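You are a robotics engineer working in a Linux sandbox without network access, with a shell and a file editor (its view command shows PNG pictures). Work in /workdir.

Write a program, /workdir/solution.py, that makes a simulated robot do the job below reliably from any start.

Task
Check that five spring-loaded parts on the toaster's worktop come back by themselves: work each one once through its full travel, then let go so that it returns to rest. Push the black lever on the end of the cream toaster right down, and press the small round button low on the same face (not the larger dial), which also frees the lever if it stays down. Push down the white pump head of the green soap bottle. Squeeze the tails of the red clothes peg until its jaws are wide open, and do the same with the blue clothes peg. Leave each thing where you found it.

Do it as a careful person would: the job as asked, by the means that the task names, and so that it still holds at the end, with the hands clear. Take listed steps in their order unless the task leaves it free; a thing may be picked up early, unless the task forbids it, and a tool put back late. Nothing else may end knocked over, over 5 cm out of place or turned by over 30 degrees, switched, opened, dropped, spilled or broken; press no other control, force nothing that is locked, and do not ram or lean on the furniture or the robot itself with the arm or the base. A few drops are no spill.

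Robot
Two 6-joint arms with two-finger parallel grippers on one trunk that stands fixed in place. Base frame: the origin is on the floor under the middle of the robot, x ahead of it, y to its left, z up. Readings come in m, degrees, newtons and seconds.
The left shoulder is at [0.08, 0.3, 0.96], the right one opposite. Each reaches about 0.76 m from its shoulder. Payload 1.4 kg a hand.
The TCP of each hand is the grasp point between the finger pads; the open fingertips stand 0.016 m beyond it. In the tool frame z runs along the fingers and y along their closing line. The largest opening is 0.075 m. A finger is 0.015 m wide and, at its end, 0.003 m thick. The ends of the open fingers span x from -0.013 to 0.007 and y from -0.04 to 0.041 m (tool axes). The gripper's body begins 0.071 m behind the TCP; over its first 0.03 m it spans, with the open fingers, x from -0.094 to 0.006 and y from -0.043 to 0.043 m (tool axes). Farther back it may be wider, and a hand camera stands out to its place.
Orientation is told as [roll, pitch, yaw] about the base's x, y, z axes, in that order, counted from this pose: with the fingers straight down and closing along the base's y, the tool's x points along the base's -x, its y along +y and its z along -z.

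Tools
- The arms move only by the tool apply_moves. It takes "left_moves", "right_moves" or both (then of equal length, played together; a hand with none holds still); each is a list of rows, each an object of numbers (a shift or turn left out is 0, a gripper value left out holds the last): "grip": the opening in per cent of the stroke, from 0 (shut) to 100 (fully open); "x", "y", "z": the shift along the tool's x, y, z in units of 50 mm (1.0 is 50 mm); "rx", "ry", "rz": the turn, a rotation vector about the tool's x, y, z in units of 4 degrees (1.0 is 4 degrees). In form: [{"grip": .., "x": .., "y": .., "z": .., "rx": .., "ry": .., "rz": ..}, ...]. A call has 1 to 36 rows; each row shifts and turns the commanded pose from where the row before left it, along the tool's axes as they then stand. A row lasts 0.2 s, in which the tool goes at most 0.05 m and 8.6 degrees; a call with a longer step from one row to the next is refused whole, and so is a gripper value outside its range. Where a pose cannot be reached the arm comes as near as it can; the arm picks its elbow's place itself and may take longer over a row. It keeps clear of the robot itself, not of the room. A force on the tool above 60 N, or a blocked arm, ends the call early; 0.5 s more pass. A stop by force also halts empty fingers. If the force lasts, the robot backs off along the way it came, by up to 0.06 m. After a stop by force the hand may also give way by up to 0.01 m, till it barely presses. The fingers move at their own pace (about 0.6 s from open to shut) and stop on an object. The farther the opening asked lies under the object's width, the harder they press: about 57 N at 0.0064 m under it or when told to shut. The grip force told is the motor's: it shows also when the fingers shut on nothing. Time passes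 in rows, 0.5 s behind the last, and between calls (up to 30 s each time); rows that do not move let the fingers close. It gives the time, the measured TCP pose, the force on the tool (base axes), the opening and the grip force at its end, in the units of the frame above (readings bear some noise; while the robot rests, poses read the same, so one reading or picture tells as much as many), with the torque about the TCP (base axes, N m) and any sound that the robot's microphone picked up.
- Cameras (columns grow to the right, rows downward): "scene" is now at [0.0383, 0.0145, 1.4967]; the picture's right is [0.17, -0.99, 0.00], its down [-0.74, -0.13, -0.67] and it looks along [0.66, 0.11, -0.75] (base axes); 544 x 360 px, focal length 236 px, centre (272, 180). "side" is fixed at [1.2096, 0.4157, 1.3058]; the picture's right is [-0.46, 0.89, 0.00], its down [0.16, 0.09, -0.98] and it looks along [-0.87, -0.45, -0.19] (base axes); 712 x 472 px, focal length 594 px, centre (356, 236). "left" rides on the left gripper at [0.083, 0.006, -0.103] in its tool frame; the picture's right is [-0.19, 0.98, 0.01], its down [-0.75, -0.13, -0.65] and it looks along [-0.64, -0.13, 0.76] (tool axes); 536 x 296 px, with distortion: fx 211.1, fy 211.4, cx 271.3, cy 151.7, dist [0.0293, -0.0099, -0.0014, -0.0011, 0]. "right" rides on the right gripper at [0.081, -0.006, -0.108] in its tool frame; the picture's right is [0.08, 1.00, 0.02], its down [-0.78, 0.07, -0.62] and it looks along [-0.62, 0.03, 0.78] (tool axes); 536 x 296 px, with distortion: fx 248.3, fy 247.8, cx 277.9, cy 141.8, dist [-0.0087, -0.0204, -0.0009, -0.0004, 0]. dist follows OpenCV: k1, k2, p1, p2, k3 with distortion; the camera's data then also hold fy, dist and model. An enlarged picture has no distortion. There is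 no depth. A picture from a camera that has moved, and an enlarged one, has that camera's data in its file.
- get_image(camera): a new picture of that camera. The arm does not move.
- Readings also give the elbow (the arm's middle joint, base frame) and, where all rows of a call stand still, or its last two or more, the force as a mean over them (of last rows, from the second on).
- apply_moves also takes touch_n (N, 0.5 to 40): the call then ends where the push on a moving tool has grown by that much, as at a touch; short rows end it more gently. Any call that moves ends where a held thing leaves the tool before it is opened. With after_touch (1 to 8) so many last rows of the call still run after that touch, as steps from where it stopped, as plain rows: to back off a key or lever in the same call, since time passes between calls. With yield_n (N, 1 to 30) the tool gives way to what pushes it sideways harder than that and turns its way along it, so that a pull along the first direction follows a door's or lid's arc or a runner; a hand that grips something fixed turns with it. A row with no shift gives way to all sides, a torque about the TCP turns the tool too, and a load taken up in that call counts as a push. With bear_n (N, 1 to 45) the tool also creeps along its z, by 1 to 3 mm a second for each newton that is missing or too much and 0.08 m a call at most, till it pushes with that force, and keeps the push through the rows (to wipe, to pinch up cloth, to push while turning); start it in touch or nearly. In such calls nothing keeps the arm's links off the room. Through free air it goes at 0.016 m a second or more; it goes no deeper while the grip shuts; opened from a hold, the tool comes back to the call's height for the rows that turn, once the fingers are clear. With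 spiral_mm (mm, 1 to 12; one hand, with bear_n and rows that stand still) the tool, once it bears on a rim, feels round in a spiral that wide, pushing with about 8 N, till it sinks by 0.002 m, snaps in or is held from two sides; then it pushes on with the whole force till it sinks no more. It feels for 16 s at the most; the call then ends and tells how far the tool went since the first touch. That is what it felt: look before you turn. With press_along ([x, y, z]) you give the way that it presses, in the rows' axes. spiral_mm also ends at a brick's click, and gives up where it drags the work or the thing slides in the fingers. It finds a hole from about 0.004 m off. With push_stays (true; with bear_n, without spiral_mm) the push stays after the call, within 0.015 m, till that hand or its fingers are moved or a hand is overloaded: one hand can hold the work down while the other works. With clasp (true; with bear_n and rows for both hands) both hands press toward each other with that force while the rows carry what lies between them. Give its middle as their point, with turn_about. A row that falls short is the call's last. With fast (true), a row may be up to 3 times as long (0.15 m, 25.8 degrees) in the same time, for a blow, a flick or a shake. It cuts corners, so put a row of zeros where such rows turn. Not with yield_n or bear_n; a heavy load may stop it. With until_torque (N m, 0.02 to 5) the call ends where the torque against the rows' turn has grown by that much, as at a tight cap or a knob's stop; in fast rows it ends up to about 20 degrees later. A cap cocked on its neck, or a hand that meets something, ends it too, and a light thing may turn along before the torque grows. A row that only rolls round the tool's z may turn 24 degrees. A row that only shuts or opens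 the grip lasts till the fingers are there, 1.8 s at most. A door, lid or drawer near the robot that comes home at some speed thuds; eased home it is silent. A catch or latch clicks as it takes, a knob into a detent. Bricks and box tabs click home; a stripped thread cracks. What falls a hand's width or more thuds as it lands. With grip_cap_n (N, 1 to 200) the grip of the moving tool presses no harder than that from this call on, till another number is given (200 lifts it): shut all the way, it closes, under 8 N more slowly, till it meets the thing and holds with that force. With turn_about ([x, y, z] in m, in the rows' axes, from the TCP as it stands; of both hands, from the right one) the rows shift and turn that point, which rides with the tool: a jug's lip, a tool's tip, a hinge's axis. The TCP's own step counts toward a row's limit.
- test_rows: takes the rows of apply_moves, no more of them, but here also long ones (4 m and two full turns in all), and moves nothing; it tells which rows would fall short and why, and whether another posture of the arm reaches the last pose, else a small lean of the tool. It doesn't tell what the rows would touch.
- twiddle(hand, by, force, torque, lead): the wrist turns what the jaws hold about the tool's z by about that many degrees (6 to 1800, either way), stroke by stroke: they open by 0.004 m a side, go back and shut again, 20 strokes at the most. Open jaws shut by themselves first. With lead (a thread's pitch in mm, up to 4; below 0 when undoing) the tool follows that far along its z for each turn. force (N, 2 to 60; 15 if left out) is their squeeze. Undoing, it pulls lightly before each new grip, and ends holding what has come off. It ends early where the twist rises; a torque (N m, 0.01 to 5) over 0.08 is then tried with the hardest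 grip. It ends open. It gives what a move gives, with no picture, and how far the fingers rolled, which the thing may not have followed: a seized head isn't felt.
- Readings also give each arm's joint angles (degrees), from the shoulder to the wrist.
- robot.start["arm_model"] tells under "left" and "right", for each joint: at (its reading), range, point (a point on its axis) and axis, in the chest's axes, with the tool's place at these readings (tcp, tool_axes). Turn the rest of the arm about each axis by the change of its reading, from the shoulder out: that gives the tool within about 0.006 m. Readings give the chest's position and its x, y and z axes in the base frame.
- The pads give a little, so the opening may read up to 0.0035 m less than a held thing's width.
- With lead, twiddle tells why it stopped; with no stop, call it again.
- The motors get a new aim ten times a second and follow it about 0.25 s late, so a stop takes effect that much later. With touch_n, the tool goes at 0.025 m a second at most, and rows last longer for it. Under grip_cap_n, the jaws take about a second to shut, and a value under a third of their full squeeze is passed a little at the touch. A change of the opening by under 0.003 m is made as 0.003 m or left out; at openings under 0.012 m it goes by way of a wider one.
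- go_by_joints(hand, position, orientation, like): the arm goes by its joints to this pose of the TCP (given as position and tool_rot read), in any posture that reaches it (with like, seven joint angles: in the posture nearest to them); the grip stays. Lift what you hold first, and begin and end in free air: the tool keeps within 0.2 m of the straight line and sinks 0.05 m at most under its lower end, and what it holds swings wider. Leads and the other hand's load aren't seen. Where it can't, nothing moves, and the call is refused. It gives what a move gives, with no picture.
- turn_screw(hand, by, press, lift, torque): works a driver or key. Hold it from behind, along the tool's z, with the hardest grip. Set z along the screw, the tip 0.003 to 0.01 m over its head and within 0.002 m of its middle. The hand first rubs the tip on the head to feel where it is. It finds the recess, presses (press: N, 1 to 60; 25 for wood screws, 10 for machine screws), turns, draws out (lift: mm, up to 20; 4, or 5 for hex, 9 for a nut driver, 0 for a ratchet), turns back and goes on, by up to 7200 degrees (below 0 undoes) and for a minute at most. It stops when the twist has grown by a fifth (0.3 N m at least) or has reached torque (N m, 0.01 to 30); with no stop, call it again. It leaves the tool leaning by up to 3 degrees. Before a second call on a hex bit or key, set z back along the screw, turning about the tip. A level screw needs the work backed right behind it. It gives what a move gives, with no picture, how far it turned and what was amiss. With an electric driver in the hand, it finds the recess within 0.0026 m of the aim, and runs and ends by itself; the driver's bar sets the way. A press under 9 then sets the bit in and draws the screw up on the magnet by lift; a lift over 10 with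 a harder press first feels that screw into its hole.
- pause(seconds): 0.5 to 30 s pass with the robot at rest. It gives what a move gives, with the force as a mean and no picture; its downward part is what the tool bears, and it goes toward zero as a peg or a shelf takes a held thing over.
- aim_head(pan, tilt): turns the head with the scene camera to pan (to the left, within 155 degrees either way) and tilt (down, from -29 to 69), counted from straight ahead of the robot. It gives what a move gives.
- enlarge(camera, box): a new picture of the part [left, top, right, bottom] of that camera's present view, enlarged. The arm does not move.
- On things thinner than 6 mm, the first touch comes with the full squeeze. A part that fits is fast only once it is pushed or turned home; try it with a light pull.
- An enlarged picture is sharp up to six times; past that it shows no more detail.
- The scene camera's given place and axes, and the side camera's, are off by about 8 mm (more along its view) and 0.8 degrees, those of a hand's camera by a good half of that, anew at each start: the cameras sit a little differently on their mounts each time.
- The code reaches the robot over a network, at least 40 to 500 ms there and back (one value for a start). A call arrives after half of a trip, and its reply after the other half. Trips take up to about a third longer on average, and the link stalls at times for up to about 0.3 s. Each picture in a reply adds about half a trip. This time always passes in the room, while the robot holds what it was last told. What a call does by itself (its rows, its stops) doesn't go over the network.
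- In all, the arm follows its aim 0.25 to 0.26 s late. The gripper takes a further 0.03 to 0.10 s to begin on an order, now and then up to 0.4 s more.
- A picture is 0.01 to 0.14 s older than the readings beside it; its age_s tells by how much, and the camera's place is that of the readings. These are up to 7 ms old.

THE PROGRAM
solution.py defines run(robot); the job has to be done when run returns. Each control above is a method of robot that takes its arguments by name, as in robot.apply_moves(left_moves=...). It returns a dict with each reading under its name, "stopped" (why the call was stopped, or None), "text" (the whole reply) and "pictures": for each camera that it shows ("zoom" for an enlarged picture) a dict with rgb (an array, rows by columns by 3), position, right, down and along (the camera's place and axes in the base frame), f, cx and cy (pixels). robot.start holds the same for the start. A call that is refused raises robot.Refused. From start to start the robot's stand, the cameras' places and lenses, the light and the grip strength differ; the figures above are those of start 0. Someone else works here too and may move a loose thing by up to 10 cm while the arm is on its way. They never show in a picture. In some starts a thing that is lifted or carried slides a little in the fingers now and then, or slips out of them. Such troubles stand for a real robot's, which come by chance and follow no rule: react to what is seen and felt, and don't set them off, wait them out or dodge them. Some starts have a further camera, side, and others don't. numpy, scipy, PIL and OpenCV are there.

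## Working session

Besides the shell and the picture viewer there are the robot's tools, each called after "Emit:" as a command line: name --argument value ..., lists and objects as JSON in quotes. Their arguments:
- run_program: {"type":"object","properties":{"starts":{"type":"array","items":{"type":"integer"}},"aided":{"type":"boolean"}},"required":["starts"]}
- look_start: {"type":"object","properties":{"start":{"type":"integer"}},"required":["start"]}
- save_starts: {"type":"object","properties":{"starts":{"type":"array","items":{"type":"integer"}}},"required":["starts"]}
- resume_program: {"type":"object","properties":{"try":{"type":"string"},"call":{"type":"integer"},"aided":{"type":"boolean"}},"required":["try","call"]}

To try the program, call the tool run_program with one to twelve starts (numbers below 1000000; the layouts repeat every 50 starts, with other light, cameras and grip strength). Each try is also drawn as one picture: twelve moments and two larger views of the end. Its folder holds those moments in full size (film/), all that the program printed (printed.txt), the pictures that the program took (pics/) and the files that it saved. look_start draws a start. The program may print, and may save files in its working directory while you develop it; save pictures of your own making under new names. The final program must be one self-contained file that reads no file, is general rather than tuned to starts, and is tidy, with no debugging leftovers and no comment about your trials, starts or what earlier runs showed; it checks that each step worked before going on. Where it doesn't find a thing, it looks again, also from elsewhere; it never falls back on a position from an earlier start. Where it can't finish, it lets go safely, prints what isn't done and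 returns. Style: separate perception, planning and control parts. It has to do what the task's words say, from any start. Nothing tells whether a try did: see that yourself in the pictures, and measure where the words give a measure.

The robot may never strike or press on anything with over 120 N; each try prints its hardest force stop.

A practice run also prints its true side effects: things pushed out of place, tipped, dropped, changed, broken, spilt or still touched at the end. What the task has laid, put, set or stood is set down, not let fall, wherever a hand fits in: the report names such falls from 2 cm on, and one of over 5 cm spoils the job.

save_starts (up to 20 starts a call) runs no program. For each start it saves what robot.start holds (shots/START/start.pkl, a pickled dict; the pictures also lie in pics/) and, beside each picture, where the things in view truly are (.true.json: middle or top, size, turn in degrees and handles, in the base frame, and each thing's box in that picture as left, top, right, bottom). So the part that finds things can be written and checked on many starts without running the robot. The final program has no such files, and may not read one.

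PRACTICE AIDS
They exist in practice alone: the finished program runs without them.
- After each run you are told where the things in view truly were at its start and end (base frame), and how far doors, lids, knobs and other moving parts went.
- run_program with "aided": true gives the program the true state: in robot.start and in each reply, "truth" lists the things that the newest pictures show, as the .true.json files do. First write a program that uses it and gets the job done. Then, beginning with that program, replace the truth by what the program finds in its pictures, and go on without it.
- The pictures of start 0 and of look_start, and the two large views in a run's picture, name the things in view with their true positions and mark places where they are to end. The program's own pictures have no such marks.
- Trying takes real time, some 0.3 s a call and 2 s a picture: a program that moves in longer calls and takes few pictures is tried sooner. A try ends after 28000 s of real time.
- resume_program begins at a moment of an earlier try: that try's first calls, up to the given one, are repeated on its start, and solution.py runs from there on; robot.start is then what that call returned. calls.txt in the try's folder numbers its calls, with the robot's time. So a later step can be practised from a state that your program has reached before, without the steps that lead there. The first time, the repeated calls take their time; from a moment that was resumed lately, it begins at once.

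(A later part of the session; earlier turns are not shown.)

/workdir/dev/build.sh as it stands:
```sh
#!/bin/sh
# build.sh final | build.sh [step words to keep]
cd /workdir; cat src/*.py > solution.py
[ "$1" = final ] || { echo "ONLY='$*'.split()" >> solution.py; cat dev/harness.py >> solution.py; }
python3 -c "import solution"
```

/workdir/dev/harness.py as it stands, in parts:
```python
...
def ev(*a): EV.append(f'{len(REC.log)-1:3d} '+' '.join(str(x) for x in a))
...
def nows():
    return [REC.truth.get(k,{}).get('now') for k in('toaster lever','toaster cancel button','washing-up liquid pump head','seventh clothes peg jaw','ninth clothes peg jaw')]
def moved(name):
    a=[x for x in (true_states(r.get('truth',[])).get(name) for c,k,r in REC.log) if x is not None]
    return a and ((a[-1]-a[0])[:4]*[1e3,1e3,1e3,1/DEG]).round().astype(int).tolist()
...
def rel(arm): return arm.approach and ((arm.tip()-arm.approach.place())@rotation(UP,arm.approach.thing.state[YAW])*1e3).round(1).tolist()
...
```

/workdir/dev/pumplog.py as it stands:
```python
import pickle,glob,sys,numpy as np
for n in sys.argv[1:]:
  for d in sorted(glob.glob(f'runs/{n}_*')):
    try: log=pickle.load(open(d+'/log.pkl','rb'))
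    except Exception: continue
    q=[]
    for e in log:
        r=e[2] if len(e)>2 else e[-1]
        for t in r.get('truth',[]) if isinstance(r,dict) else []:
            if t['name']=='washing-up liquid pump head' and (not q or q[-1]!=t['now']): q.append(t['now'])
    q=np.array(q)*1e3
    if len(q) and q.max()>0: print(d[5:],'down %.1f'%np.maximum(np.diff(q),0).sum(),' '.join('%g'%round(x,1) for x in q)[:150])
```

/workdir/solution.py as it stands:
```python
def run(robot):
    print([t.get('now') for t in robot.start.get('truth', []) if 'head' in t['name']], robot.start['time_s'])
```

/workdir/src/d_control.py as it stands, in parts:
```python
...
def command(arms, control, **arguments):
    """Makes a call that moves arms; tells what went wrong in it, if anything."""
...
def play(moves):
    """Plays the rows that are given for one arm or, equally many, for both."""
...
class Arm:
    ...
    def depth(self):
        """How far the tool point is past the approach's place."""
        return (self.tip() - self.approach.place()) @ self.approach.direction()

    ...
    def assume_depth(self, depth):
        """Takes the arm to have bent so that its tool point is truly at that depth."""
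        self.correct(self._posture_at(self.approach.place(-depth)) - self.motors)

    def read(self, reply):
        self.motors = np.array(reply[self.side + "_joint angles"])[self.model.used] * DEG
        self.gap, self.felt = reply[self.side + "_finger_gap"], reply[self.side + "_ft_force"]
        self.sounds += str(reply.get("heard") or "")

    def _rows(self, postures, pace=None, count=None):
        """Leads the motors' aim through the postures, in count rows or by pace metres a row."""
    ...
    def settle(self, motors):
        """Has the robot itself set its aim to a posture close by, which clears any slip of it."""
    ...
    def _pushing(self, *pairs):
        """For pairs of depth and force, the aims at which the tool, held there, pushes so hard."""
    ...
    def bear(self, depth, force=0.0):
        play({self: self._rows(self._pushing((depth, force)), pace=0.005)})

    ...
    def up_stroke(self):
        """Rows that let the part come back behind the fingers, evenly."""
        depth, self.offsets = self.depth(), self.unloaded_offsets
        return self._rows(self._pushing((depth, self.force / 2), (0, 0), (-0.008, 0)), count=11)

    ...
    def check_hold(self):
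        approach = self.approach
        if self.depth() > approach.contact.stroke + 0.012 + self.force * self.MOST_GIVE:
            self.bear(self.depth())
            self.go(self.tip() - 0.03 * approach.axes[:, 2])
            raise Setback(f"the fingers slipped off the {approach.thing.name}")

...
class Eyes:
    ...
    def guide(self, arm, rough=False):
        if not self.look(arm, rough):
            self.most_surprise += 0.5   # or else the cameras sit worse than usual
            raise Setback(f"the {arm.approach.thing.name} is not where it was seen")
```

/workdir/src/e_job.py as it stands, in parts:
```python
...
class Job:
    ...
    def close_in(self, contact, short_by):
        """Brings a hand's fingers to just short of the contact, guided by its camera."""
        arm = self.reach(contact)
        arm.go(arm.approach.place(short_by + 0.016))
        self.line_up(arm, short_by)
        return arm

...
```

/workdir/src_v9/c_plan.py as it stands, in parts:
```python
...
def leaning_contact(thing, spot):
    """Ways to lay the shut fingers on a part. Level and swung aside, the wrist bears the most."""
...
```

Emit:
resume_program --try "050_start57" --call 111 --aided true

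```text
start 57: the program ran to its end; ended at 180 s after 0 calls; force stops 0; side effects: spilled 3 ml or g; soap pump head is still touched; picture: runs/055_start57/film.png
truly, at the start (base frame, m): toaster lever middle [0.634, -0.26, 1.032], slid to -0.0 (shut 0.0, open 0.076); toaster cancel button middle [0.583, -0.163, 0.944], slid to -0.0 (shut 0.0, open 0.002); washing-up liquid pump head middle [0.607, 0.064, 1.07], slid to -0.0 (shut 0.0, open 0.016); seventh clothes peg jaw middle [0.515, 0.046, 0.911], turned to -0.0 degrees (shut 0.0, open 16.0); ninth clothes peg jaw middle [0.434, -0.177, 0.911], turned to -0.0 degrees (shut 0.0, open 16.0); clothes peg middle [0.436, -0.168, 0.911], turned 83.0 degrees; toaster browning dial middle [0.537, -0.201, 0.944], turned to 100.0 degrees (shut 0.0, open 250.0); clothes peg middle [0.522, 0.053, 0.911], turned 52.0 degrees; washing-up liquid pump middle [0.625, 0.068, 0.973], turned -77.0 degrees; toaster middle [0.655, -0.283, 1.001], turned -136.0 degrees; saucepan middle [0.698, 0.252, 0.954], turned 174.0 degrees; saucepan lid middle [0.781, 0.244, 1.021], turned 174.0 degrees
truly, at the end (base frame, m): toaster lever middle [0.634, -0.26, 1.032], slid to -0.0 (shut 0.0, open 0.076); toaster cancel button middle [0.583, -0.163, 0.944], slid to -0.0 (shut 0.0, open 0.002); washing-up liquid pump head middle [0.607, 0.064, 1.054], slid to 0.016 (shut 0.0, open 0.016); seventh clothes peg jaw middle [0.515, 0.046, 0.911], turned to -0.0 degrees (shut 0.0, open 16.0); ninth clothes peg jaw middle [0.434, -0.177, 0.911], turned to -0.0 degrees (shut 0.0, open 16.0); washing-up liquid pump middle [0.625, 0.068, 0.973], turned -77.0 degrees; clothes peg middle [0.522, 0.053, 0.911],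 turned 52.0 degrees; saucepan lid middle [0.781, 0.244, 1.021], turned 174.0 degrees; saucepan middle [0.698, 0.252, 0.954], turned 174.0 degrees; kettle switch middle [0.857, 0.031, 0.944], turned to 0.0 degrees (shut 0.0, open 14.0); toaster browning dial middle [0.537, -0.201, 0.944], turned to 100.0 degrees (shut 0.0, open 250.0); clothes peg middle [0.436, -0.168, 0.911], turned 83.0 degrees; kettle middle [0.941, -0.022, 1.019], turned -136.0 degrees; kettle lid middle [0.962, -0.003, 1.12], turned to -0.0 degrees (shut 0.0, open 82.0); toaster middle [0.655, -0.283, 1.001], turned -136.0 degrees; kettle base middle [0.964, -0.001, 0.917], turned -136.0 degrees
truly, parts that move: toaster lever slides from 0 (shut) to 76 (open) mm: -0 at the start, -0 to 76 on the way, -0 at the end; toaster cancel button slides from 0 (shut) to 2 (open) mm: -0 at the start, -0 to 2 on the way, -0 at the end; washing-up liquid pump head slides from 0 (shut) to 16 (open) mm: -0 at the start, -0 to 16 on the way, 16 at the end; seventh clothes peg jaw turns from 0 (shut) to 16 (open) degrees: -0 at the start, -0 to -0 on the way, -0 at the end; ninth clothes peg jaw turns from 0 (shut) to 16 (open) degrees: -0 at the start, -0 to -0 on the way, -0 at the end; toaster browning dial turns from 0 (shut) to 250 (open) degrees: 100 at the start, 100 to 100 on the way, 100 at the end; hood isolator switch turns from 0 (shut) to 50 (open) degrees: 0 at the start, 0 to 0 on the way, 0 at the end; fridge isolator switch turns from 0 (shut) to 50 (open) degrees: 0 at the start, 0 to 0 on the way, 0 at the end
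[0.016] 179.6
```

```bash
cd /workdir
sh dev/build.sh final; python3 dev/pumplog.py 030 035 037 041 043 048 049 | cut -c1-120
```

```text
030_start1 down 16.0 -0 1.7 3.3 6.3 9.3 11.4 13.3 15.9 16 14.3 10.6 5.4 1.7 -0
030_start2 down 16.0 -0 1.8 2 6.6 9.5 13.8 16 11 6.1 -0
030_start4 down 16.0 -0 1 2.4 2.8 4.4 5.9 6.4 7.4 9.1 10.1 11.4 12.4 14.7 16 13.9 9.3 6.4 2.7 -0
030_start5 down 16.0 -0 0.3 1.2 5.5 6.1 9.5 13.7 16 12.5 5 -0
030_start6 down 16.0 -0 0.2 2.8 6.1 8.8 11.6 15.4 16 11.9 5.8 0.4 -0
030_start7 down 16.1 -0 0.1 1.4 3.1 3.9 4.8 5.8 7.5 8.3 9.7 10.2 11.5 13.8 13.9 13.8 13.9 14.7 15.4 16 15.6 14.9 14.1 13
035_start10 down 16.0 -0 1.5 2.7 3.5 5 6.2 7.6 8.7 9.9 12 14.3 16 15.8 11.3 8.6 4.2 1.6 -0
035_start11 down 16.0 -0 1.7 4.5 7.3 9.4 10.4 12.9 15.2 15.3 16 15.7 10.5 5.9 0.1 -0
035_start12 down 16.1 -0 0.1 -0 0.4 2.1 3.4 5.1 6.7 7.9 8 9.5 11.2 12.3 13.7 15.1 16 13.1 9.3 4.1 1.8 -0
035_start14 down 16.0 -0 0.6 2.5 4.3 5.9 6.8 9.2 10 11.9 13.5 15.4 16 15.3 11.2 6.9 2.3 -0
035_start15 down 16.0 -0 0.7 0.9 2.2 3.3 4.5 6.3 7.4 9.1 10.3 10.6 13 14.9 16 14.3 10.7 7.4 3.8 0.5 -0
035_start3 down 16.0 -0 2.1 2.9 3.9 6.2 7 8.3 9.4 10.2 12.7 14.6 16 15.4 11.1 7.7 3.4 1 -0
035_start8 down 16.3 -0 4.5 4.2 8.7 13.6 16 11 7.8 0.8 -0
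035_start9 down 16.0 -0 0.2 0.8 2.3 3.9 4.8 5.8 7.2 8.7 9.6 11.8 13.6 15.2 16 15.2 11.7 7.7 4.3 1 -0
037_start2 down 16.0 -0 3.2 3.7 6 9.1 10.3 12.7 14.4 16 1.4 -0
037_start5 down 16.0 -0 6.4 16 0.4 -0
037_start55 down 16.0 -0 16 -0
037_start58 down 16.0 -0 5.8 16 0.5 -0
037_start8 down 16.0 -0 16 -0
041_start0 down 16.0 -0 16 -0
041_start3 down 16.0 -0 16 -0
041_start5 down 16.0 -0 16 -0
041_start6 down 16.0 -0 16 -0
041_start7 down 16.0 -0 16 -0
043_start0 down 16.0 -0 16 -0
043_start13 down 16.0 -0 16 -0
043_start16 down 16.0 -0 16 -0
043_start17 down 16.0 -0 16 -0
043_start18 down 16.0 -0 16 -0
043_start19 down 16.0 -0 16 -0
043_start51 down 16.0 -0 16 -0
043_start53 down 16.0 -0 16 -0
048_start4 down 16.0 -0 16 -0
048_start52 down 15.5 -0 15 15.5 -0
049_start4 down 16.0 -0 16 -0
049_start52 down 16.0 -0 16 -0
049_start56 down 16.0 -0 16 -0
```

```bash
cd /workdir && cat > dev/x6.py <<'E'

def _ds(self, force):
    end = self.approach.contact.stroke
    pairs = [(end + self.USUAL_GIVE * push, push) for push in (force / 2, force)]
    return self._rows(self._pushing(*pairs), count=COUNT)
def _pp(self, bottle):
    arm = self.close_in(leaning_contact(bottle, bottle.HEAD_TOP), 0.008)
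    self.strokes += 5
    for i in range(50):
        arm.bear(-0.003)
        t=command([arm], arm.robot.apply_moves, fast=COUNT<8, **{arm.side+'_moves': _ds(arm,38)})
        ev('bear stroke',i,t,rel(arm),arm.felt,nows(),moved('soap bottle'))
        if t: arm.settle(arm.motors); return
        arm.check_hold()
        arm.assume_depth(min(arm.depth(), bottle.STROKE))
        play({arm: arm.up_stroke()})
        if i%8==7: self.eyes.guide(arm)
Job.push_pump=_pp
E
sh dev/build.sh pump; echo COUNT=11 >> solution.py; cat dev/x6.py >> solution.py
```

```text
(no output)
```

Emit:
run_program --starts '[54,60]' --aided true

```text
start 54: the program ran to its end; ended at 465 s after 185 calls; force stops 0; side effects: spilled 150 ml or g; something was spilt; picture: runs/056_start54/film.png
truly, at the start (base frame, m): toaster lever middle [0.597, -0.205, 1.044], slid to -0.0 (shut 0.0, open 0.076); washing-up liquid pump head middle [0.587, 0.09, 1.082], slid to -0.0 (shut 0.0, open 0.016); seventh clothes peg jaw middle [0.435, 0.014, 0.923], turned to -0.0 degrees (shut 0.0, open 16.0); ninth clothes peg jaw middle [0.335, -0.107, 0.923], turned to -0.0 degrees (shut 0.0, open 16.0); clothes peg middle [0.341, -0.1, 0.923], turned 58.0 degrees; toaster browning dial middle [0.5, -0.147, 0.956], turned to 100.0 degrees (shut 0.0, open 250.0); washing-up liquid pump middle [0.585, 0.107, 0.985], turned 6.0 degrees; clothes peg middle [0.444, 0.017, 0.923], turned 26.0 degrees; toaster middle [0.619, -0.228, 1.013], turned -136.0 degrees; saucepan middle [0.721, 0.293, 0.967], turned -154.0 degrees; saucepan lid middle [0.797, 0.329, 1.033], turned -154.0 degrees; baking cupboard right door middle [0.372, 0.06, 0.517], turned to 0.0 degrees (shut 0.0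, open 100.0)
truly, at the end (base frame, m): toaster lever middle [0.597, -0.205, 1.044], slid to -0.0 (shut 0.0, open 0.076); toaster cancel button middle [0.546, -0.108, 0.956], slid to -0.0 (shut 0.0, open 0.002); washing-up liquid pump head middle [0.581, 0.092, 1.082], slid to -0.0 (shut 0.0, open 0.016); seventh clothes peg jaw middle [0.435, 0.014, 0.923], turned to -0.0 degrees (shut 0.0, open 16.0); ninth clothes peg jaw middle [0.335, -0.107, 0.923], turned to -0.0 degrees (shut 0.0, open 16.0); toaster browning dial middle [0.5, -0.147, 0.956], turned to 100.0 degrees (shut 0.0, open 250.0); clothes peg middle [0.341, -0.1, 0.923], turned 58.0 degrees; toaster middle [0.619, -0.228, 1.013], turned -136.0 degrees; washing-up liquid pump middle [0.58, 0.11, 0.985], turned 3.0 degrees; clothes peg middle [0.444, 0.017, 0.923], turned 26.0 degrees; dishwasher isolator switch middle [0.728, -0.37, 1.214], turned to 0.0 degrees (shut 0.0, open 50.0); saucepan middle [0.721, 0.293, 0.967], turned -154.0 degrees; saucepan lid middle [0.797, 0.329, 1.033], turned -154.0 degrees
truly, parts that move: toaster lever slides from 0 (shut) to 76 (open) mm: -0 at the start, -0 to -0 on the way, -0 at the end; washing-up liquid pump head slides from 0 (shut) to 16 (open) mm: -0 at the start, -0 to 16 on the way, -0 at the end; seventh clothes peg jaw turns from 0 (shut) to 16 (open) degrees: -0 at the start, -0 to -0 on the way, -0 at the end; ninth clothes peg jaw turns from 0 (shut) to 16 (open) degrees: -0 at the start, -0 to -0 on the way, -0 at the end; toaster browning dial turns from 0 (shut) to 250 (open) degrees: 100 at the start, 100 to 100 on the way, 100 at the end; baking cupboard right door turns from 0 (shut) to 100 (open) degrees: 0 at the start, 0 to 0 on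 the way, 0 at the end; hood isolator switch turns from 0 (shut) to 50 (open) degrees: 0 at the start, 0 to 0 on the way, 0 at the end; fridge isolator switch turns from 0 (shut) to 50 (open) degrees: 0 at the start, 0 to 0 on the way, 0 at the end

start 60: the program ran to its end; ended at 457 s after 189 calls; force stops 0; side effects: spilled 150 ml or g; something was spilt; picture: runs/056_start60/film.png
truly, at the start (base frame, m): toaster lever middle [0.646, -0.095, 1.043], slid to -0.0 (shut 0.0, open 0.076); washing-up liquid pump head middle [0.533, 0.195, 1.08], slid to -0.0 (shut 0.0, open 0.016); seventh clothes peg jaw middle [0.553, 0.135, 0.922], turned to -0.0 degrees (shut 0.0, open 16.0); ninth clothes peg jaw middle [0.405, 0.072, 0.922], turned to -0.0 degrees (shut 0.0, open 16.0); clothes peg middle [0.408, 0.081, 0.922], turned 78.0 degrees; washing-up liquid pump middle [0.546, 0.207, 0.984], turned -50.0 degrees; toaster browning dial middle [0.542, -0.051, 0.954], turned to 100.0 degrees (shut 0.0, open 250.0); clothes peg middle [0.553, 0.144, 0.922], turned 100.0 degrees; toaster middle [0.671, -0.114, 1.011], turned -128.0 degrees; baking cupboard right door middle [0.386, 0.136, 0.515], turned to 0.0 degrees (shut 0.0, open 100.0); saucepan middle [0.721, 0.363, 0.965], turned -83.0 degrees; saucepan lid middle [0.71, 0.445, 1.032], turned -83.0 degrees
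truly, at the end (base frame, m): toaster lever middle [0.646, -0.095, 1.043], slid to -0.0 (shut 0.0, open 0.076); toaster cancel button middle [0.581, -0.006, 0.954], slid to -0.0 (shut 0.0, open 0.002); washing-up liquid pump head middle [0.533, 0.198, 1.08], slid to -0.0 (shut 0.0, open 0.016); seventh clothes peg jaw middle [0.553, 0.135, 0.922], turned to -0.0 degrees (shut 0.0, open 16.0); ninth clothes peg jaw middle [0.405, 0.072, 0.922], turned to -0.0 degrees (shut 0.0, open 16.0); washing-up liquid pump middle [0.547, 0.209, 0.984], turned -51.0 degrees; clothes peg middle [0.408, 0.081, 0.922], turned 78.0 degrees; clothes peg middle [0.553, 0.144, 0.922], turned 100.0 degrees; toaster browning dial middle [0.542, -0.051, 0.954], turned to 100.0 degrees (shut 0.0, open 250.0); saucepan lid middle [0.71, 0.445, 1.032], turned -83.0 degrees; saucepan middle [0.721, 0.363, 0.965], turned -83.0 degrees; hood isolator switch middle [0.725, -0.335, 1.212], turned to 0.0 degrees (shut 0.0, open 50.0); toaster middle [0.671, -0.114, 1.011], turned -128.0 degrees; fridge isolator switch middle [0.749, -0.303, 1.212], turned to 0.0 degrees (shut 0.0, open 50.0)
truly, parts that move: toaster lever slides from 0 (shut) to 76 (open) mm: -0 at the start, -0 to -0 on the way, -0 at the end; washing-up liquid pump head slides from 0 (shut) to 16 (open) mm: -0 at the start, -0 to 16 on the way, -0 at the end; seventh clothes peg jaw turns from 0 (shut) to 16 (open) degrees: -0 at the start, -0 to -0 on the way, -0 at the end; ninth clothes peg jaw turns from 0 (shut) to 16 (open) degrees: -0 at the start, -0 to -0 on the way, -0 at the end; toaster browning dial turns from 0 (shut) to 250 (open) degrees: 100 at the start, 100 to 100 on the way, 100 at the end; baking cupboard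 right door turns from 0 (shut) to 100 (open) degrees: 0 at the start, 0 to 0 on the way, 0 at the end; hood isolator switch turns from 0 (shut) to 50 (open) degrees: 0 at the start, 0 to 0 on the way, 0 at the end; fridge isolator switch turns from 0 (shut) to 50 (open) degrees: 0 at the start, 0 to 0 on the way, 0 at the end
```

```bash
cd /workdir && sh dev/build.sh pump; echo COUNT=5 >> solution.py; cat dev/x6.py >> solution.py
```

```text
(no output)
```

Emit:
run_program --starts '[54,60]' --aided true

```text
start 54: the program ran to its end; ended at 418 s after 185 calls; force stops 0; side effects: spilled 150 ml or g; something was spilt; picture: runs/057_start54/film.png
truly, at the start (base frame, m): toaster lever middle [0.597, -0.205, 1.044], slid to -0.0 (shut 0.0, open 0.076); washing-up liquid pump head middle [0.587, 0.09, 1.082], slid to -0.0 (shut 0.0, open 0.016); seventh clothes peg jaw middle [0.435, 0.014, 0.923], turned to -0.0 degrees (shut 0.0, open 16.0); ninth clothes peg jaw middle [0.335, -0.107, 0.923], turned to -0.0 degrees (shut 0.0, open 16.0); clothes peg middle [0.341, -0.1, 0.923], turned 58.0 degrees; toaster browning dial middle [0.5, -0.147, 0.956], turned to 100.0 degrees (shut 0.0, open 250.0); washing-up liquid pump middle [0.585, 0.107, 0.985], turned 6.0 degrees; clothes peg middle [0.444, 0.017, 0.923], turned 26.0 degrees; toaster middle [0.619, -0.228, 1.013], turned -136.0 degrees; saucepan middle [0.721, 0.293, 0.967], turned -154.0 degrees; saucepan lid middle [0.797, 0.329, 1.033], turned -154.0 degrees; baking cupboard right door middle [0.372, 0.06, 0.517], turned to 0.0 degrees (shut 0.0, open 100.0)
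truly, at the end (base frame, m): toaster lever middle [0.597, -0.205, 1.044], slid to -0.0 (shut 0.0, open 0.076); toaster cancel button middle [0.546, -0.108, 0.956], slid to -0.0 (shut 0.0, open 0.002); washing-up liquid pump head middle [0.582, 0.092, 1.082], slid to -0.0 (shut 0.0, open 0.016); seventh clothes peg jaw middle [0.435, 0.014, 0.923], turned to -0.0 degrees (shut 0.0, open 16.0); ninth clothes peg jaw middle [0.335, -0.107, 0.923], turned to -0.0 degrees (shut 0.0, open 16.0); toaster browning dial middle [0.5, -0.147, 0.956], turned to 100.0 degrees (shut 0.0, open 250.0); clothes peg middle [0.341, -0.1, 0.923], turned 58.0 degrees; toaster middle [0.619, -0.228, 1.013], turned -136.0 degrees; washing-up liquid pump middle [0.579, 0.109, 0.985], turned 10.0 degrees; clothes peg middle [0.444, 0.017, 0.923], turned 26.0 degrees; dishwasher isolator switch middle [0.728, -0.37, 1.214], turned to 0.0 degrees (shut 0.0, open 50.0); saucepan middle [0.721, 0.293, 0.967], turned -154.0 degrees
truly, parts that move: toaster lever slides from 0 (shut) to 76 (open) mm: -0 at the start, -0 to -0 on the way, -0 at the end; washing-up liquid pump head slides from 0 (shut) to 16 (open) mm: -0 at the start, -0 to 16 on the way, -0 at the end; seventh clothes peg jaw turns from 0 (shut) to 16 (open) degrees: -0 at the start, -0 to -0 on the way, -0 at the end; ninth clothes peg jaw turns from 0 (shut) to 16 (open) degrees: -0 at the start, -0 to -0 on the way, -0 at the end; toaster browning dial turns from 0 (shut) to 250 (open) degrees: 100 at the start, 100 to 100 on the way, 100 at the end; baking cupboard right door turns from 0 (shut) to 100 (open) degrees: 0 at the start, 0 to 0 on the way, 0 at the end; hood isolator switch turns from 0 (shut) to 50 (open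) degrees: 0 at the start, 0 to 0 on the way, 0 at the end; fridge isolator switch turns from 0 (shut) to 50 (open) degrees: 0 at the start, 0 to 0 on the way, 0 at the end

start 60: the program ran to its end; ended at 397 s after 189 calls; force stops 0; side effects: spilled 150 ml or g; something was spilt; picture: runs/057_start60/film.png
truly, at the start (base frame, m): toaster lever middle [0.646, -0.095, 1.043], slid to -0.0 (shut 0.0, open 0.076); washing-up liquid pump head middle [0.533, 0.195, 1.08], slid to -0.0 (shut 0.0, open 0.016); seventh clothes peg jaw middle [0.553, 0.135, 0.922], turned to -0.0 degrees (shut 0.0, open 16.0); ninth clothes peg jaw middle [0.405, 0.072, 0.922], turned to -0.0 degrees (shut 0.0, open 16.0); clothes peg middle [0.408, 0.081, 0.922], turned 78.0 degrees; washing-up liquid pump middle [0.546, 0.207, 0.984], turned -50.0 degrees; toaster browning dial middle [0.542, -0.051, 0.954], turned to 100.0 degrees (shut 0.0, open 250.0); clothes peg middle [0.553, 0.144, 0.922], turned 100.0 degrees; toaster middle [0.671, -0.114, 1.011], turned -128.0 degrees; baking cupboard right door middle [0.386, 0.136, 0.515], turned to 0.0 degrees (shut 0.0, open 100.0); saucepan middle [0.721, 0.363, 0.965], turned -83.0 degrees; saucepan lid middle [0.71, 0.445, 1.032], turned -83.0 degrees
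truly, at the end (base frame, m): toaster lever middle [0.646, -0.095, 1.043], slid to -0.0 (shut 0.0, open 0.076); toaster cancel button middle [0.581, -0.006, 0.954], slid to -0.0 (shut 0.0, open 0.002); washing-up liquid pump head middle [0.534, 0.199, 1.08], slid to -0.0 (shut 0.0, open 0.016); seventh clothes peg jaw middle [0.553, 0.135, 0.922], turned to -0.0 degrees (shut 0.0, open 16.0); ninth clothes peg jaw middle [0.405, 0.072, 0.922], turned to -0.0 degrees (shut 0.0, open 16.0); washing-up liquid pump middle [0.547, 0.211, 0.984], turned -48.0 degrees; clothes peg middle [0.408, 0.081, 0.922], turned 78.0 degrees; clothes peg middle [0.553, 0.144, 0.922], turned 100.0 degrees; toaster browning dial middle [0.542, -0.051, 0.954], turned to 100.0 degrees (shut 0.0, open 250.0); saucepan lid middle [0.71, 0.445, 1.032], turned -83.0 degrees; saucepan middle [0.721, 0.363, 0.965], turned -83.0 degrees; hood isolator switch middle [0.725, -0.335, 1.212], turned to 0.0 degrees (shut 0.0, open 50.0); toaster middle [0.671, -0.114, 1.011], turned -128.0 degrees; fridge isolator switch middle [0.749, -0.303, 1.212], turned to 0.0 degrees (shut 0.0, open 50.0)
truly, parts that move: toaster lever slides from 0 (shut) to 76 (open) mm: -0 at the start, -0 to -0 on the way, -0 at the end; washing-up liquid pump head slides from 0 (shut) to 16 (open) mm: -0 at the start, -0 to 16 on the way, -0 at the end; seventh clothes peg jaw turns from 0 (shut) to 16 (open) degrees: -0 at the start, -0 to -0 on the way, -0 at the end; ninth clothes peg jaw turns from 0 (shut) to 16 (open) degrees: -0 at the start, -0 to -0 on the way, -0 at the end; toaster browning dial turns from 0 (shut) to 250 (open) degrees: 100 at the start, 100 to 100 on the way, 100 at the end; baking cupboard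 right door turns from 0 (shut) to 100 (open) degrees: 0 at the start, 0 to 0 on the way, 0 at the end; hood isolator switch turns from 0 (shut) to 50 (open) degrees: 0 at the start, 0 to 0 on the way, 0 at the end; fridge isolator switch turns from 0 (shut) to 50 (open) degrees: 0 at the start, 0 to 0 on the way, 0 at the end
```

```bash
cd /workdir && cp -r src src_v10 && sh dev/build.sh final && wc -l solution.py && python3 -c "import ast;ast.parse(open('solution.py').read())" && grep -n -i -E "truth|open\(|trial|debug" solution.py | head
```

```text
1379 solution.py
```

```bash
cd /workdir && cat src/e_job.py
```

```text
# ------------------------------------------------------------------------------- the job

class Job:
    ATTEMPTS = 5
    FIRM_PUSH, MOST_PUSH, MOST_POKE = 42, 47, 22

    def __init__(self, robot):
        self.worktop = Worktop()
        self.eyes = Eyes(robot, self.worktop)
        self.arms = [Arm(robot, "left"), Arm(robot, "right")]
        self.arms_out = self.arms[::-1]     # away from rest, in the order in which they set out
        self.tried_axes, self.strokes, self.setbacks = [], 0, 0

    def carry_out(self):
        """Does the steps in their order; gives the names of those that were not done."""
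        toaster, bottle, red_peg, blue_peg = self.worktop.things
        steps = [("toaster lever", self.push_lever, toaster, False),
                 ("toaster button", self.press_button, toaster, True),
                 ("soap pump", self.push_pump, bottle, True),
                 ("red peg", self.squeeze, red_peg, True),
                 ("blue peg", self.squeeze, blue_peg, True)]
        return [step[0] for step in steps if not self.attempt(*step)]

    def attempt(self, name, work, thing, springs_back):
        """Works a part once and sees that it is back; tries anew where it could not be worked."""
        self.tried_axes, self.strokes, self.setbacks, worked = [], 0, 0, False
        while not worked and self.setbacks < self.ATTEMPTS and self.strokes < thing.MOST_STROKES:
            try:
                self.clear_hands()
                self.eyes.survey(thing)
                work(thing)
                worked = True
            except Setback as setback:
                print(f"{name}: {setback}")
                self.setbacks += self.ATTEMPTS if isinstance(setback, DeadEnd) else 1
        for _ in range(self.ATTEMPTS):
            try:
                self.clear_hands()
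                return worked and (not springs_back or self.eyes.is_at_rest(thing))
            except Setback as setback:
                print(f"after the {name}: {setback}")
        return False

    def clear_hands(self, but=0):
        """Lets go gently and brings the arms to rest, out of the head's view; but so many stay."""
        while len(self.arms_out) > but:
            arm = self.arms_out[-1]
            arm.let_go()
            arm.withdraw()
            self.arms_out.pop()
            self.eyes.check_mount(arm)

    def reach(self, contact):
        """Brings the better free arm to where its camera sees the thing."""
        self.worktop.busy_arm = None
        for busy in self.arms_out:
            centres, radii = busy.model.balls(busy.joints, busy.gap)
            self.worktop.busy_arm = contact.thing.to_base(busy.approach.thing.to_local(centres)), radii
        plans = [(*best_approach(self.worktop, arm.model, arm.rest, contact, self.tried_axes), arm)
                 for arm in self.arms if arm not in self.arms_out]
        cost, approach, lookout, arm = min(plans, key=lambda plan: plan[0])
        if not np.isfinite(cost):
            raise Setback(f"no hand gets at the {contact.thing.name}")
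        self.tried_axes.append(approach.axes)
        arm.grip(contact.gap)
        arm.correct(arm.offsets / 2)
        path = route(self.worktop, arm.model, arm.joints, lookout, contact.gap)
        self.arms_out.append(arm)
        arm.set_out(path, approach)
        self.eyes.guide(arm, rough=True)
        return arm

    def close_in(self, contact, short_by):
        """Brings a hand's fingers to just short of the contact, guided by its camera."""
        arm = self.reach(contact)
        arm.go(arm.approach.place(short_by + 0.016))
        self.line_up(arm, short_by)
        return arm

    def line_up(self, arm, short_by):
        self.eyes.guide(arm)
        for share in (1, 0.7, 0.7, 0.5, 0.5):    # play in the joints can make a full step overshoot
            arm.go(arm.tip() + share * (arm.approach.place(short_by) - arm.tip()))
            self.eyes.guide(arm)
            if arm.miss() < 0.0025:
                break
        if arm.miss() > 0.005:
            raise Setback(f"the fingers do not line up with the {arm.approach.thing.name}")

    def lean_home(self, arm, step):
        """Leans on a part ever harder, till the hand camera shows that it goes no farther."""
        stroke, travels = arm.approach.contact.stroke, {-np.inf: -np.inf}
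        while True:
            if arm.depth() > min(stroke - 0.008, arm.approach.thing.state[TRAVEL] + 0.02):
                if self.eyes.look(arm, travel=min(arm.depth(), stroke)):
                    travel = travels[arm.force] = arm.depth()
                    before = max(far for force, far in travels.items() if force < arm.force - 2.9)
                    if stroke - 0.0045 < travel < before + 0.0007:
                        return
            if sum(each.force for each in self.arms) >= self.MOST_PUSH or not arm.lean_harder(step):
                break
        if max(travels.values()) < stroke - 0.0045:
            raise Setback(f"the {arm.approach.thing.name} is too stiff")

    def push_lever(self, toaster):
        if self.strokes and not self.eyes.is_at_rest(toaster):
            return      # a push that was cut short has taken it down into its latch
        arm = self.close_in(leaning_contact(toaster, toaster.LEVER_TOP), 0.008 - toaster.state[TRAVEL])
        self.strokes += 1
        arm.bear(toaster.state[TRAVEL])
        self.lean_home(arm, step=2)

    def push_pump(self, bottle):
        """Each wavering would give more soap, so the head goes down, and up, in one even move."""
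        hands = self.arms_out
        arm = self.close_in(leaning_contact(bottle, bottle.HEAD_TOP), 0.008)
        depth = bottle.STROKE + arm.USUAL_GIVE * self.FIRM_PUSH
        if arm.strength(depth) < self.FIRM_PUSH:
            self.bring_other_hand(leaning_contact(bottle, bottle.SPOUT_TOP))
            self.line_up(arm, 0.006)
        strengths = {hand: hand.strength(depth) for hand in hands}
        share = (self.FIRM_PUSH - 4) / max(sum(strengths.values()), self.FIRM_PUSH)
        self.strokes += 1
        for hand in hands:
            hand.bear(-0.003)
        play({hand: hand.down_stroke(share * strengths[hand]) for hand in hands})
        for hand in hands:
            hand.check_hold()
        arm = max(hands, key=strengths.get)
        arm.assume_depth(min(arm.depth(), bottle.STROKE))
        self.lean_home(arm, step=4)
        play({hand: hand.up_stroke() for hand in hands})

    def bring_other_hand(self, contact):
        """Brings the free hand in beside one that may be too weak alone, if it can be done."""
        for _ in range(3):
            try:
                self.close_in(contact, 0.008)
                return
            except Setback as setback:
                print(f"second hand: {setback}")
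                self.clear_hands(but=1)

    def press_button(self, toaster):
        """Presses the button, which clicks early in its travel: at some 0.6 of the full force."""
        arm = self.close_in(poking_contact(toaster), 0.006)
        self.strokes += 1
        arm.sounds, click, stands_fast = "", np.inf, True
        arm.bear(0.001)
        while arm.force < 6 or (stands_fast and arm.force < min(1.75 * click + 1.5, self.MOST_POKE)):
            stands_fast = arm.poke_harder()
            if "click" in arm.sounds:
                click = min(click, arm.force)
        if click > arm.force:
            raise Setback("the button did not click")
        if arm.force < 1.5 * click:
            raise DeadEnd("it clicked, but is too stiff to go home before the toaster slides")

    def squeeze(self, peg):
        """Shuts the fingers on the tails; their opening, and a thud, tell that the tails have met."""
        arm = self.close_in(pinching_contact(peg), 0.014)
        if peg.as_found is None:
            peg.as_found = arm.approach.thing.state
        arm.touch()
        arm.grip(peg.TAIL_WIDTH + 0.009, rows=2)    # a tilted hand has to sink as it shuts
        arm.sounds = ""
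        arm.grip(0)
        least, most = np.array(peg.SQUEEZED_WIDTH) * peg.state[SCALE]
        if not least < arm.gap < most + 0.0015 * ("thud" in arm.sounds):
            peg.overlap += 0.004 if arm.gap <= least else -0.003
            raise Setback(f"the fingers shut to {1000 * arm.gap:.1f} mm, not on the tails' ends")
        self.put_back(arm, peg)

    def put_back(self, arm, peg):
        """Lets go of a held peg where and how it was found, and sees that it lies so."""
        approach = arm.approach
        along_fingers = np.cross(approach.axes[:, 1], UP)
        along_fingers *= along_fingers @ approach.thing.forward()
        shift, turn = peg.way_back(approach.thing.state, approach.contact.spot)
        turn -= np.arcsin(np.cross(approach.thing.forward(), unit(along_fingers))[2])
        shift[HEIGHT] = 0
        arm.slide(*best_release(self.worktop, arm.model, arm.joints, approach, shift, turn))
        self.clear_hands()
        self.eyes.survey(peg, [peg])
        shift, turn = peg.way_back(peg.state)
        if abs(turn) > 24 * DEG or np.linalg.norm(shift[:2]) > 0.04:
            raise Setback("it does not lie as it was found")


def run(robot):
    not_done = Job(robot).carry_out()
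    print("Not done: " + ", ".join(not_done) if not_done else "All five parts came back.")
```

Emit:
run_program --starts '[54,60,63,64]'

```text
start 54: the program ran to its end; ended at 332 s after 195 calls; force stops 1, the hardest at 71 N; side effects: none; picture: runs/058_start54/film.png
truly, at the start (base frame, m): toaster lever middle [0.597, -0.205, 1.044], slid to -0.0 (shut 0.0, open 0.076); washing-up liquid pump head middle [0.587, 0.09, 1.082], slid to -0.0 (shut 0.0, open 0.016); seventh clothes peg jaw middle [0.435, 0.014, 0.923], turned to -0.0 degrees (shut 0.0, open 16.0); ninth clothes peg jaw middle [0.335, -0.107, 0.923], turned to -0.0 degrees (shut 0.0, open 16.0); clothes peg middle [0.341, -0.1, 0.923], turned 58.0 degrees; toaster browning dial middle [0.5, -0.147, 0.956], turned to 100.0 degrees (shut 0.0, open 250.0); washing-up liquid pump middle [0.585, 0.107, 0.985], turned 6.0 degrees; clothes peg middle [0.444, 0.017, 0.923], turned 26.0 degrees; toaster middle [0.619, -0.228, 1.013], turned -136.0 degrees; saucepan middle [0.721, 0.293, 0.967], turned -154.0 degrees; saucepan lid middle [0.797, 0.329, 1.033], turned -154.0 degrees; baking cupboard right door middle [0.372, 0.06, 0.517], turned to 0.0 degrees (shut 0.0, open 100.0)
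truly, at the end (base frame, m): toaster lever middle [0.597, -0.205, 1.044], slid to -0.0 (shut 0.0, open 0.076); toaster cancel button middle [0.546, -0.108, 0.956], slid to -0.0 (shut 0.0, open 0.002); washing-up liquid pump head middle [0.587, 0.089, 1.082], slid to -0.0 (shut 0.0, open 0.016); seventh clothes peg jaw middle [0.435, 0.013, 0.923], turned to -0.0 degrees (shut 0.0, open 16.0); ninth clothes peg jaw middle [0.335, -0.105, 0.923], turned to -0.0 degrees (shut 0.0, open 16.0); toaster browning dial middle [0.5, -0.147, 0.956], turned to 100.0 degrees (shut 0.0, open 250.0); clothes peg middle [0.341, -0.098, 0.923], turned 58.0 degrees; toaster middle [0.619, -0.228, 1.013], turned -136.0 degrees; washing-up liquid pump middle [0.585, 0.107, 0.985], turned 7.0 degrees; clothes peg middle [0.443, 0.017, 0.923], turned 29.0 degrees; dishwasher isolator switch middle [0.728, -0.37, 1.214], turned to 0.0 degrees (shut 0.0, open 50.0); saucepan middle [0.721, 0.293, 0.967], turned -154.0 degrees
truly, parts that move: toaster lever slides from 0 (shut) to 76 (open) mm: -0 at the start, -0 to 75.5 on the way, -0 at the end; washing-up liquid pump head slides from 0 (shut) to 16 (open) mm: -0 at the start, -0 to 16 on the way, -0 at the end; seventh clothes peg jaw turns from 0 (shut) to 16 (open) degrees: -0 at the start, -0 to 16 on the way, -0 at the end; ninth clothes peg jaw turns from 0 (shut) to 16 (open) degrees: -0 at the start, -0 to 16 on the way, -0 at the end; toaster browning dial turns from 0 (shut) to 250 (open) degrees: 100 at the start, 100 to 100 on the way, 100 at the end; baking cupboard right door turns from 0 (shut) to 100 (open) degrees: 0 at the start, 0 to 0 on the way, 0 at the end; hood isolator switch turns from 0 (shut) to 50 (open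) degrees: 0 at the start, 0 to 0 on the way, 0 at the end; fridge isolator switch turns from 0 (shut) to 50 (open) degrees: 0 at the start, 0 to 0 on the way, 0 at the end
toaster lever: a move ended early: stopped in row 5 (right hand): the force on the tool passed its limit at 71 N (the readings are from after the stop); the commanded pose is now the measured one
All five parts came back.

start 60: the program ran to its end; ended at 286 s after 173 calls; force stops 0; side effects: none; picture: runs/058_start60/film.png
truly, at the start (base frame, m): toaster lever middle [0.646, -0.095, 1.043], slid to -0.0 (shut 0.0, open 0.076); washing-up liquid pump head middle [0.533, 0.195, 1.08], slid to -0.0 (shut 0.0, open 0.016); seventh clothes peg jaw middle [0.553, 0.135, 0.922], turned to -0.0 degrees (shut 0.0, open 16.0); ninth clothes peg jaw middle [0.405, 0.072, 0.922], turned to -0.0 degrees (shut 0.0, open 16.0); clothes peg middle [0.408, 0.081, 0.922], turned 78.0 degrees; washing-up liquid pump middle [0.546, 0.207, 0.984], turned -50.0 degrees; toaster browning dial middle [0.542, -0.051, 0.954], turned to 100.0 degrees (shut 0.0, open 250.0); clothes peg middle [0.553, 0.144, 0.922], turned 100.0 degrees; toaster middle [0.671, -0.114, 1.011], turned -128.0 degrees; baking cupboard right door middle [0.386, 0.136, 0.515], turned to 0.0 degrees (shut 0.0, open 100.0); saucepan middle [0.721, 0.363, 0.965], turned -83.0 degrees; saucepan lid middle [0.71, 0.445, 1.032], turned -83.0 degrees
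truly, at the end (base frame, m): toaster lever middle [0.646, -0.095, 1.043], slid to -0.0 (shut 0.0, open 0.076); toaster cancel button middle [0.581, -0.006, 0.954], slid to -0.0 (shut 0.0, open 0.002); washing-up liquid pump head middle [0.533, 0.195, 1.08], slid to -0.0 (shut 0.0, open 0.016); seventh clothes peg jaw middle [0.555, 0.138, 0.922], turned to -0.0 degrees (shut 0.0, open 16.0); ninth clothes peg jaw middle [0.405, 0.074, 0.922], turned to -0.0 degrees (shut 0.0, open 16.0); washing-up liquid pump middle [0.547, 0.207, 0.984], turned -50.0 degrees; clothes peg middle [0.407, 0.083, 0.922], turned 79.0 degrees; clothes peg middle [0.555, 0.147, 0.922], turned 101.0 degrees; toaster browning dial middle [0.542, -0.051, 0.954], turned to 100.0 degrees (shut 0.0, open 250.0); saucepan lid middle [0.71, 0.445, 1.032], turned -83.0 degrees; saucepan middle [0.721, 0.363, 0.965], turned -83.0 degrees; toaster middle [0.671, -0.114, 1.011], turned -128.0 degrees
truly, parts that move: toaster lever slides from 0 (shut) to 76 (open) mm: -0 at the start, -0 to 76 on the way, -0 at the end; washing-up liquid pump head slides from 0 (shut) to 16 (open) mm: -0 at the start, -0 to 16 on the way, -0 at the end; seventh clothes peg jaw turns from 0 (shut) to 16 (open) degrees: -0 at the start, -0 to 16 on the way, -0 at the end; ninth clothes peg jaw turns from 0 (shut) to 16 (open) degrees: -0 at the start, -0 to 16 on the way, -0 at the end; toaster browning dial turns from 0 (shut) to 250 (open) degrees: 100 at the start, 100 to 100 on the way, 100 at the end; baking cupboard right door turns from 0 (shut) to 100 (open) degrees: 0 at the start, 0 to 0 on the way, 0 at the end; hood isolator switch turns from 0 (shut) to 50 (open) degrees: 0 at the start, 0 to 0 on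 the way, 0 at the end; fridge isolator switch turns from 0 (shut) to 50 (open) degrees: 0 at the start, 0 to 0 on the way, 0 at the end
All five parts came back.

start 63: the program ran to its end; ended at 299 s after 185 calls; force stops 0; side effects: none; picture: runs/058_start63/film.png
truly, at the start (base frame, m): toaster lever middle [0.639, -0.238, 1.036], slid to -0.0 (shut 0.0, open 0.076); washing-up liquid pump head middle [0.579, 0.068, 1.074], slid to -0.0 (shut 0.0, open 0.016); seventh clothes peg jaw middle [0.587, -0.01, 0.915], turned to -0.0 degrees (shut 0.0, open 16.0); ninth clothes peg jaw middle [0.412, -0.141, 0.915], turned to -0.0 degrees (shut 0.0, open 16.0); clothes peg middle [0.412, -0.132, 0.915], turned 91.0 degrees; toaster browning dial middle [0.542, -0.179, 0.948], turned to 100.0 degrees (shut 0.0, open 250.0); washing-up liquid pump middle [0.584, 0.085, 0.978], turned -18.0 degrees; clothes peg middle [0.597, -0.01, 0.915], turned 8.0 degrees; toaster middle [0.66, -0.26, 1.005], turned -137.0 degrees; saucepan middle [0.759, 0.18, 0.959], turned -115.0 degrees; saucepan lid middle [0.795, 0.255, 1.025], turned -115.0 degrees
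truly, at the end (base frame, m): toaster lever middle [0.639, -0.238, 1.036], slid to -0.0 (shut 0.0, open 0.076); toaster cancel button middle [0.588, -0.14, 0.948], slid to -0.0 (shut 0.0, open 0.002); washing-up liquid pump head middle [0.579, 0.068, 1.074], slid to -0.0 (shut 0.0, open 0.016); seventh clothes peg jaw middle [0.612, -0.008, 0.915], turned to -0.0 degrees (shut 0.0, open 16.0); ninth clothes peg jaw middle [0.411, -0.143, 0.915], turned to -0.0 degrees (shut 0.0, open 16.0); clothes peg middle [0.412, -0.134, 0.915], turned 91.0 degrees; toaster browning dial middle [0.542, -0.179, 0.948], turned to 100.0 degrees (shut 0.0, open 250.0); toaster middle [0.66, -0.26, 1.005], turned -137.0 degrees; washing-up liquid pump middle [0.585, 0.085, 0.978], turned -19.0 degrees; hood isolator switch middle [0.681, -0.486, 1.206], turned to 0.0 degrees (shut 0.0, open 50.0); fridge isolator switch middle [0.71, -0.458, 1.206], turned to 0.0 degrees (shut 0.0, open 50.0); oven isolator switch middle [0.739, -0.431, 1.206], turned to 0.0 degrees (shut 0.0, open 50.0); dishwasher isolator switch middle [0.768, -0.403, 1.206], turned to 0.0 degrees (shut 0.0, open 50.0)
truly, parts that move: toaster lever slides from 0 (shut) to 76 (open) mm: -0 at the start, -0 to 76 on the way, -0 at the end; washing-up liquid pump head slides from 0 (shut) to 16 (open) mm: -0 at the start, -0 to 16 on the way, -0 at the end; seventh clothes peg jaw turns from 0 (shut) to 16 (open) degrees: -0 at the start, -0 to 16 on the way, -0 at the end; ninth clothes peg jaw turns from 0 (shut) to 16 (open) degrees: -0 at the start, -0 to 16 on the way, -0 at the end; toaster browning dial turns from 0 (shut) to 250 (open) degrees: 100 at the start, 100 to 100 on the way, 100 at the end;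 hood isolator switch turns from 0 (shut) to 50 (open) degrees: 0 at the start, 0 to 0 on the way, 0 at the end; fridge isolator switch turns from 0 (shut) to 50 (open) degrees: 0 at the start, 0 to 0 on the way, 0 at the end; oven isolator switch turns from 0 (shut) to 50 (open) degrees: 0 at the start, 0 to 0 on the way, 0 at the end
All five parts came back.

start 64: the program ran to its end; ended at 288 s after 186 calls; force stops 0; side effects: none; picture: runs/058_start64/film.png
truly, at the start (base frame, m): toaster lever middle [0.691, -0.19, 1.027], slid to -0.0 (shut 0.0, open 0.076); toaster cancel button middle [0.627, -0.101, 0.938], slid to -0.0 (shut 0.0, open 0.002); washing-up liquid pump head middle [0.594, 0.083, 1.064], slid to -0.0 (shut 0.0, open 0.016); seventh clothes peg jaw middle [0.51, 0.085, 0.905], turned to -0.0 degrees (shut 0.0, open 16.0); ninth clothes peg jaw middle [0.42, -0.063, 0.905], turned to -0.0 degrees (shut 0.0, open 16.0); clothes peg middle [0.518, 0.088, 0.905], turned 33.0 degrees; clothes peg middle [0.422, -0.055, 0.905], turned 83.0 degrees; toaster browning dial middle [0.587, -0.146, 0.938], turned to 100.0 degrees (shut 0.0, open 250.0); washing-up liquid pump middle [0.612, 0.086, 0.968], turned -81.0 degrees; toaster middle [0.715, -0.21, 0.995], turned -129.0 degrees; saucepan middle [0.755, 0.268, 0.949], turned -141.0 degrees; saucepan lid middle [0.819, 0.321, 1.016], turned -141.0 degrees
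truly, at the end (base frame, m): toaster lever middle [0.691, -0.19, 1.027], slid to -0.0 (shut 0.0, open 0.076); toaster cancel button middle [0.627, -0.101, 0.938], slid to -0.0 (shut 0.0, open 0.002); washing-up liquid pump head middle [0.594, 0.084, 1.064], slid to -0.0 (shut 0.0, open 0.016); seventh clothes peg jaw middle [0.515, 0.09, 0.905], turned to -0.0 degrees (shut 0.0, open 16.0); ninth clothes peg jaw middle [0.419, -0.067, 0.905], turned to -0.0 degrees (shut 0.0, open 16.0); clothes peg middle [0.421, -0.059, 0.905], turned 83.0 degrees; toaster browning dial middle [0.587, -0.146, 0.938], turned to 100.0 degrees (shut 0.0, open 250.0); clothes peg middle [0.522, 0.094, 0.905], turned 34.0 degrees; washing-up liquid pump middle [0.612, 0.086, 0.968], turned -81.0 degrees; toaster middle [0.715, -0.21, 0.995], turned -129.0 degrees
truly, parts that move: toaster lever slides from 0 (shut) to 76 (open) mm: -0 at the start, -0 to 76 on the way, -0 at the end; toaster cancel button slides from 0 (shut) to 2 (open) mm: -0 at the start, -0 to 2 on the way, -0 at the end; washing-up liquid pump head slides from 0 (shut) to 16 (open) mm: -0 at the start, -0 to 16 on the way, -0 at the end; seventh clothes peg jaw turns from 0 (shut) to 16 (open) degrees: -0 at the start, -0 to 16 on the way, -0 at the end; ninth clothes peg jaw turns from 0 (shut) to 16 (open) degrees: -0 at the start, -0 to 16 on the way, -0 at the end; toaster browning dial turns from 0 (shut) to 250 (open) degrees: 100 at the start, 100 to 100 on the way, 100 at the end; kettle switch turns from 0 (shut) to 14 (open) degrees: 0 at the start, 0 to 0 on the way, 0 at the end; kettle lid turns from 0 (shut) to 82 (open) degrees: -0 at the start, -0 to -0 on the way, -0 at the end
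All five parts came back.
```

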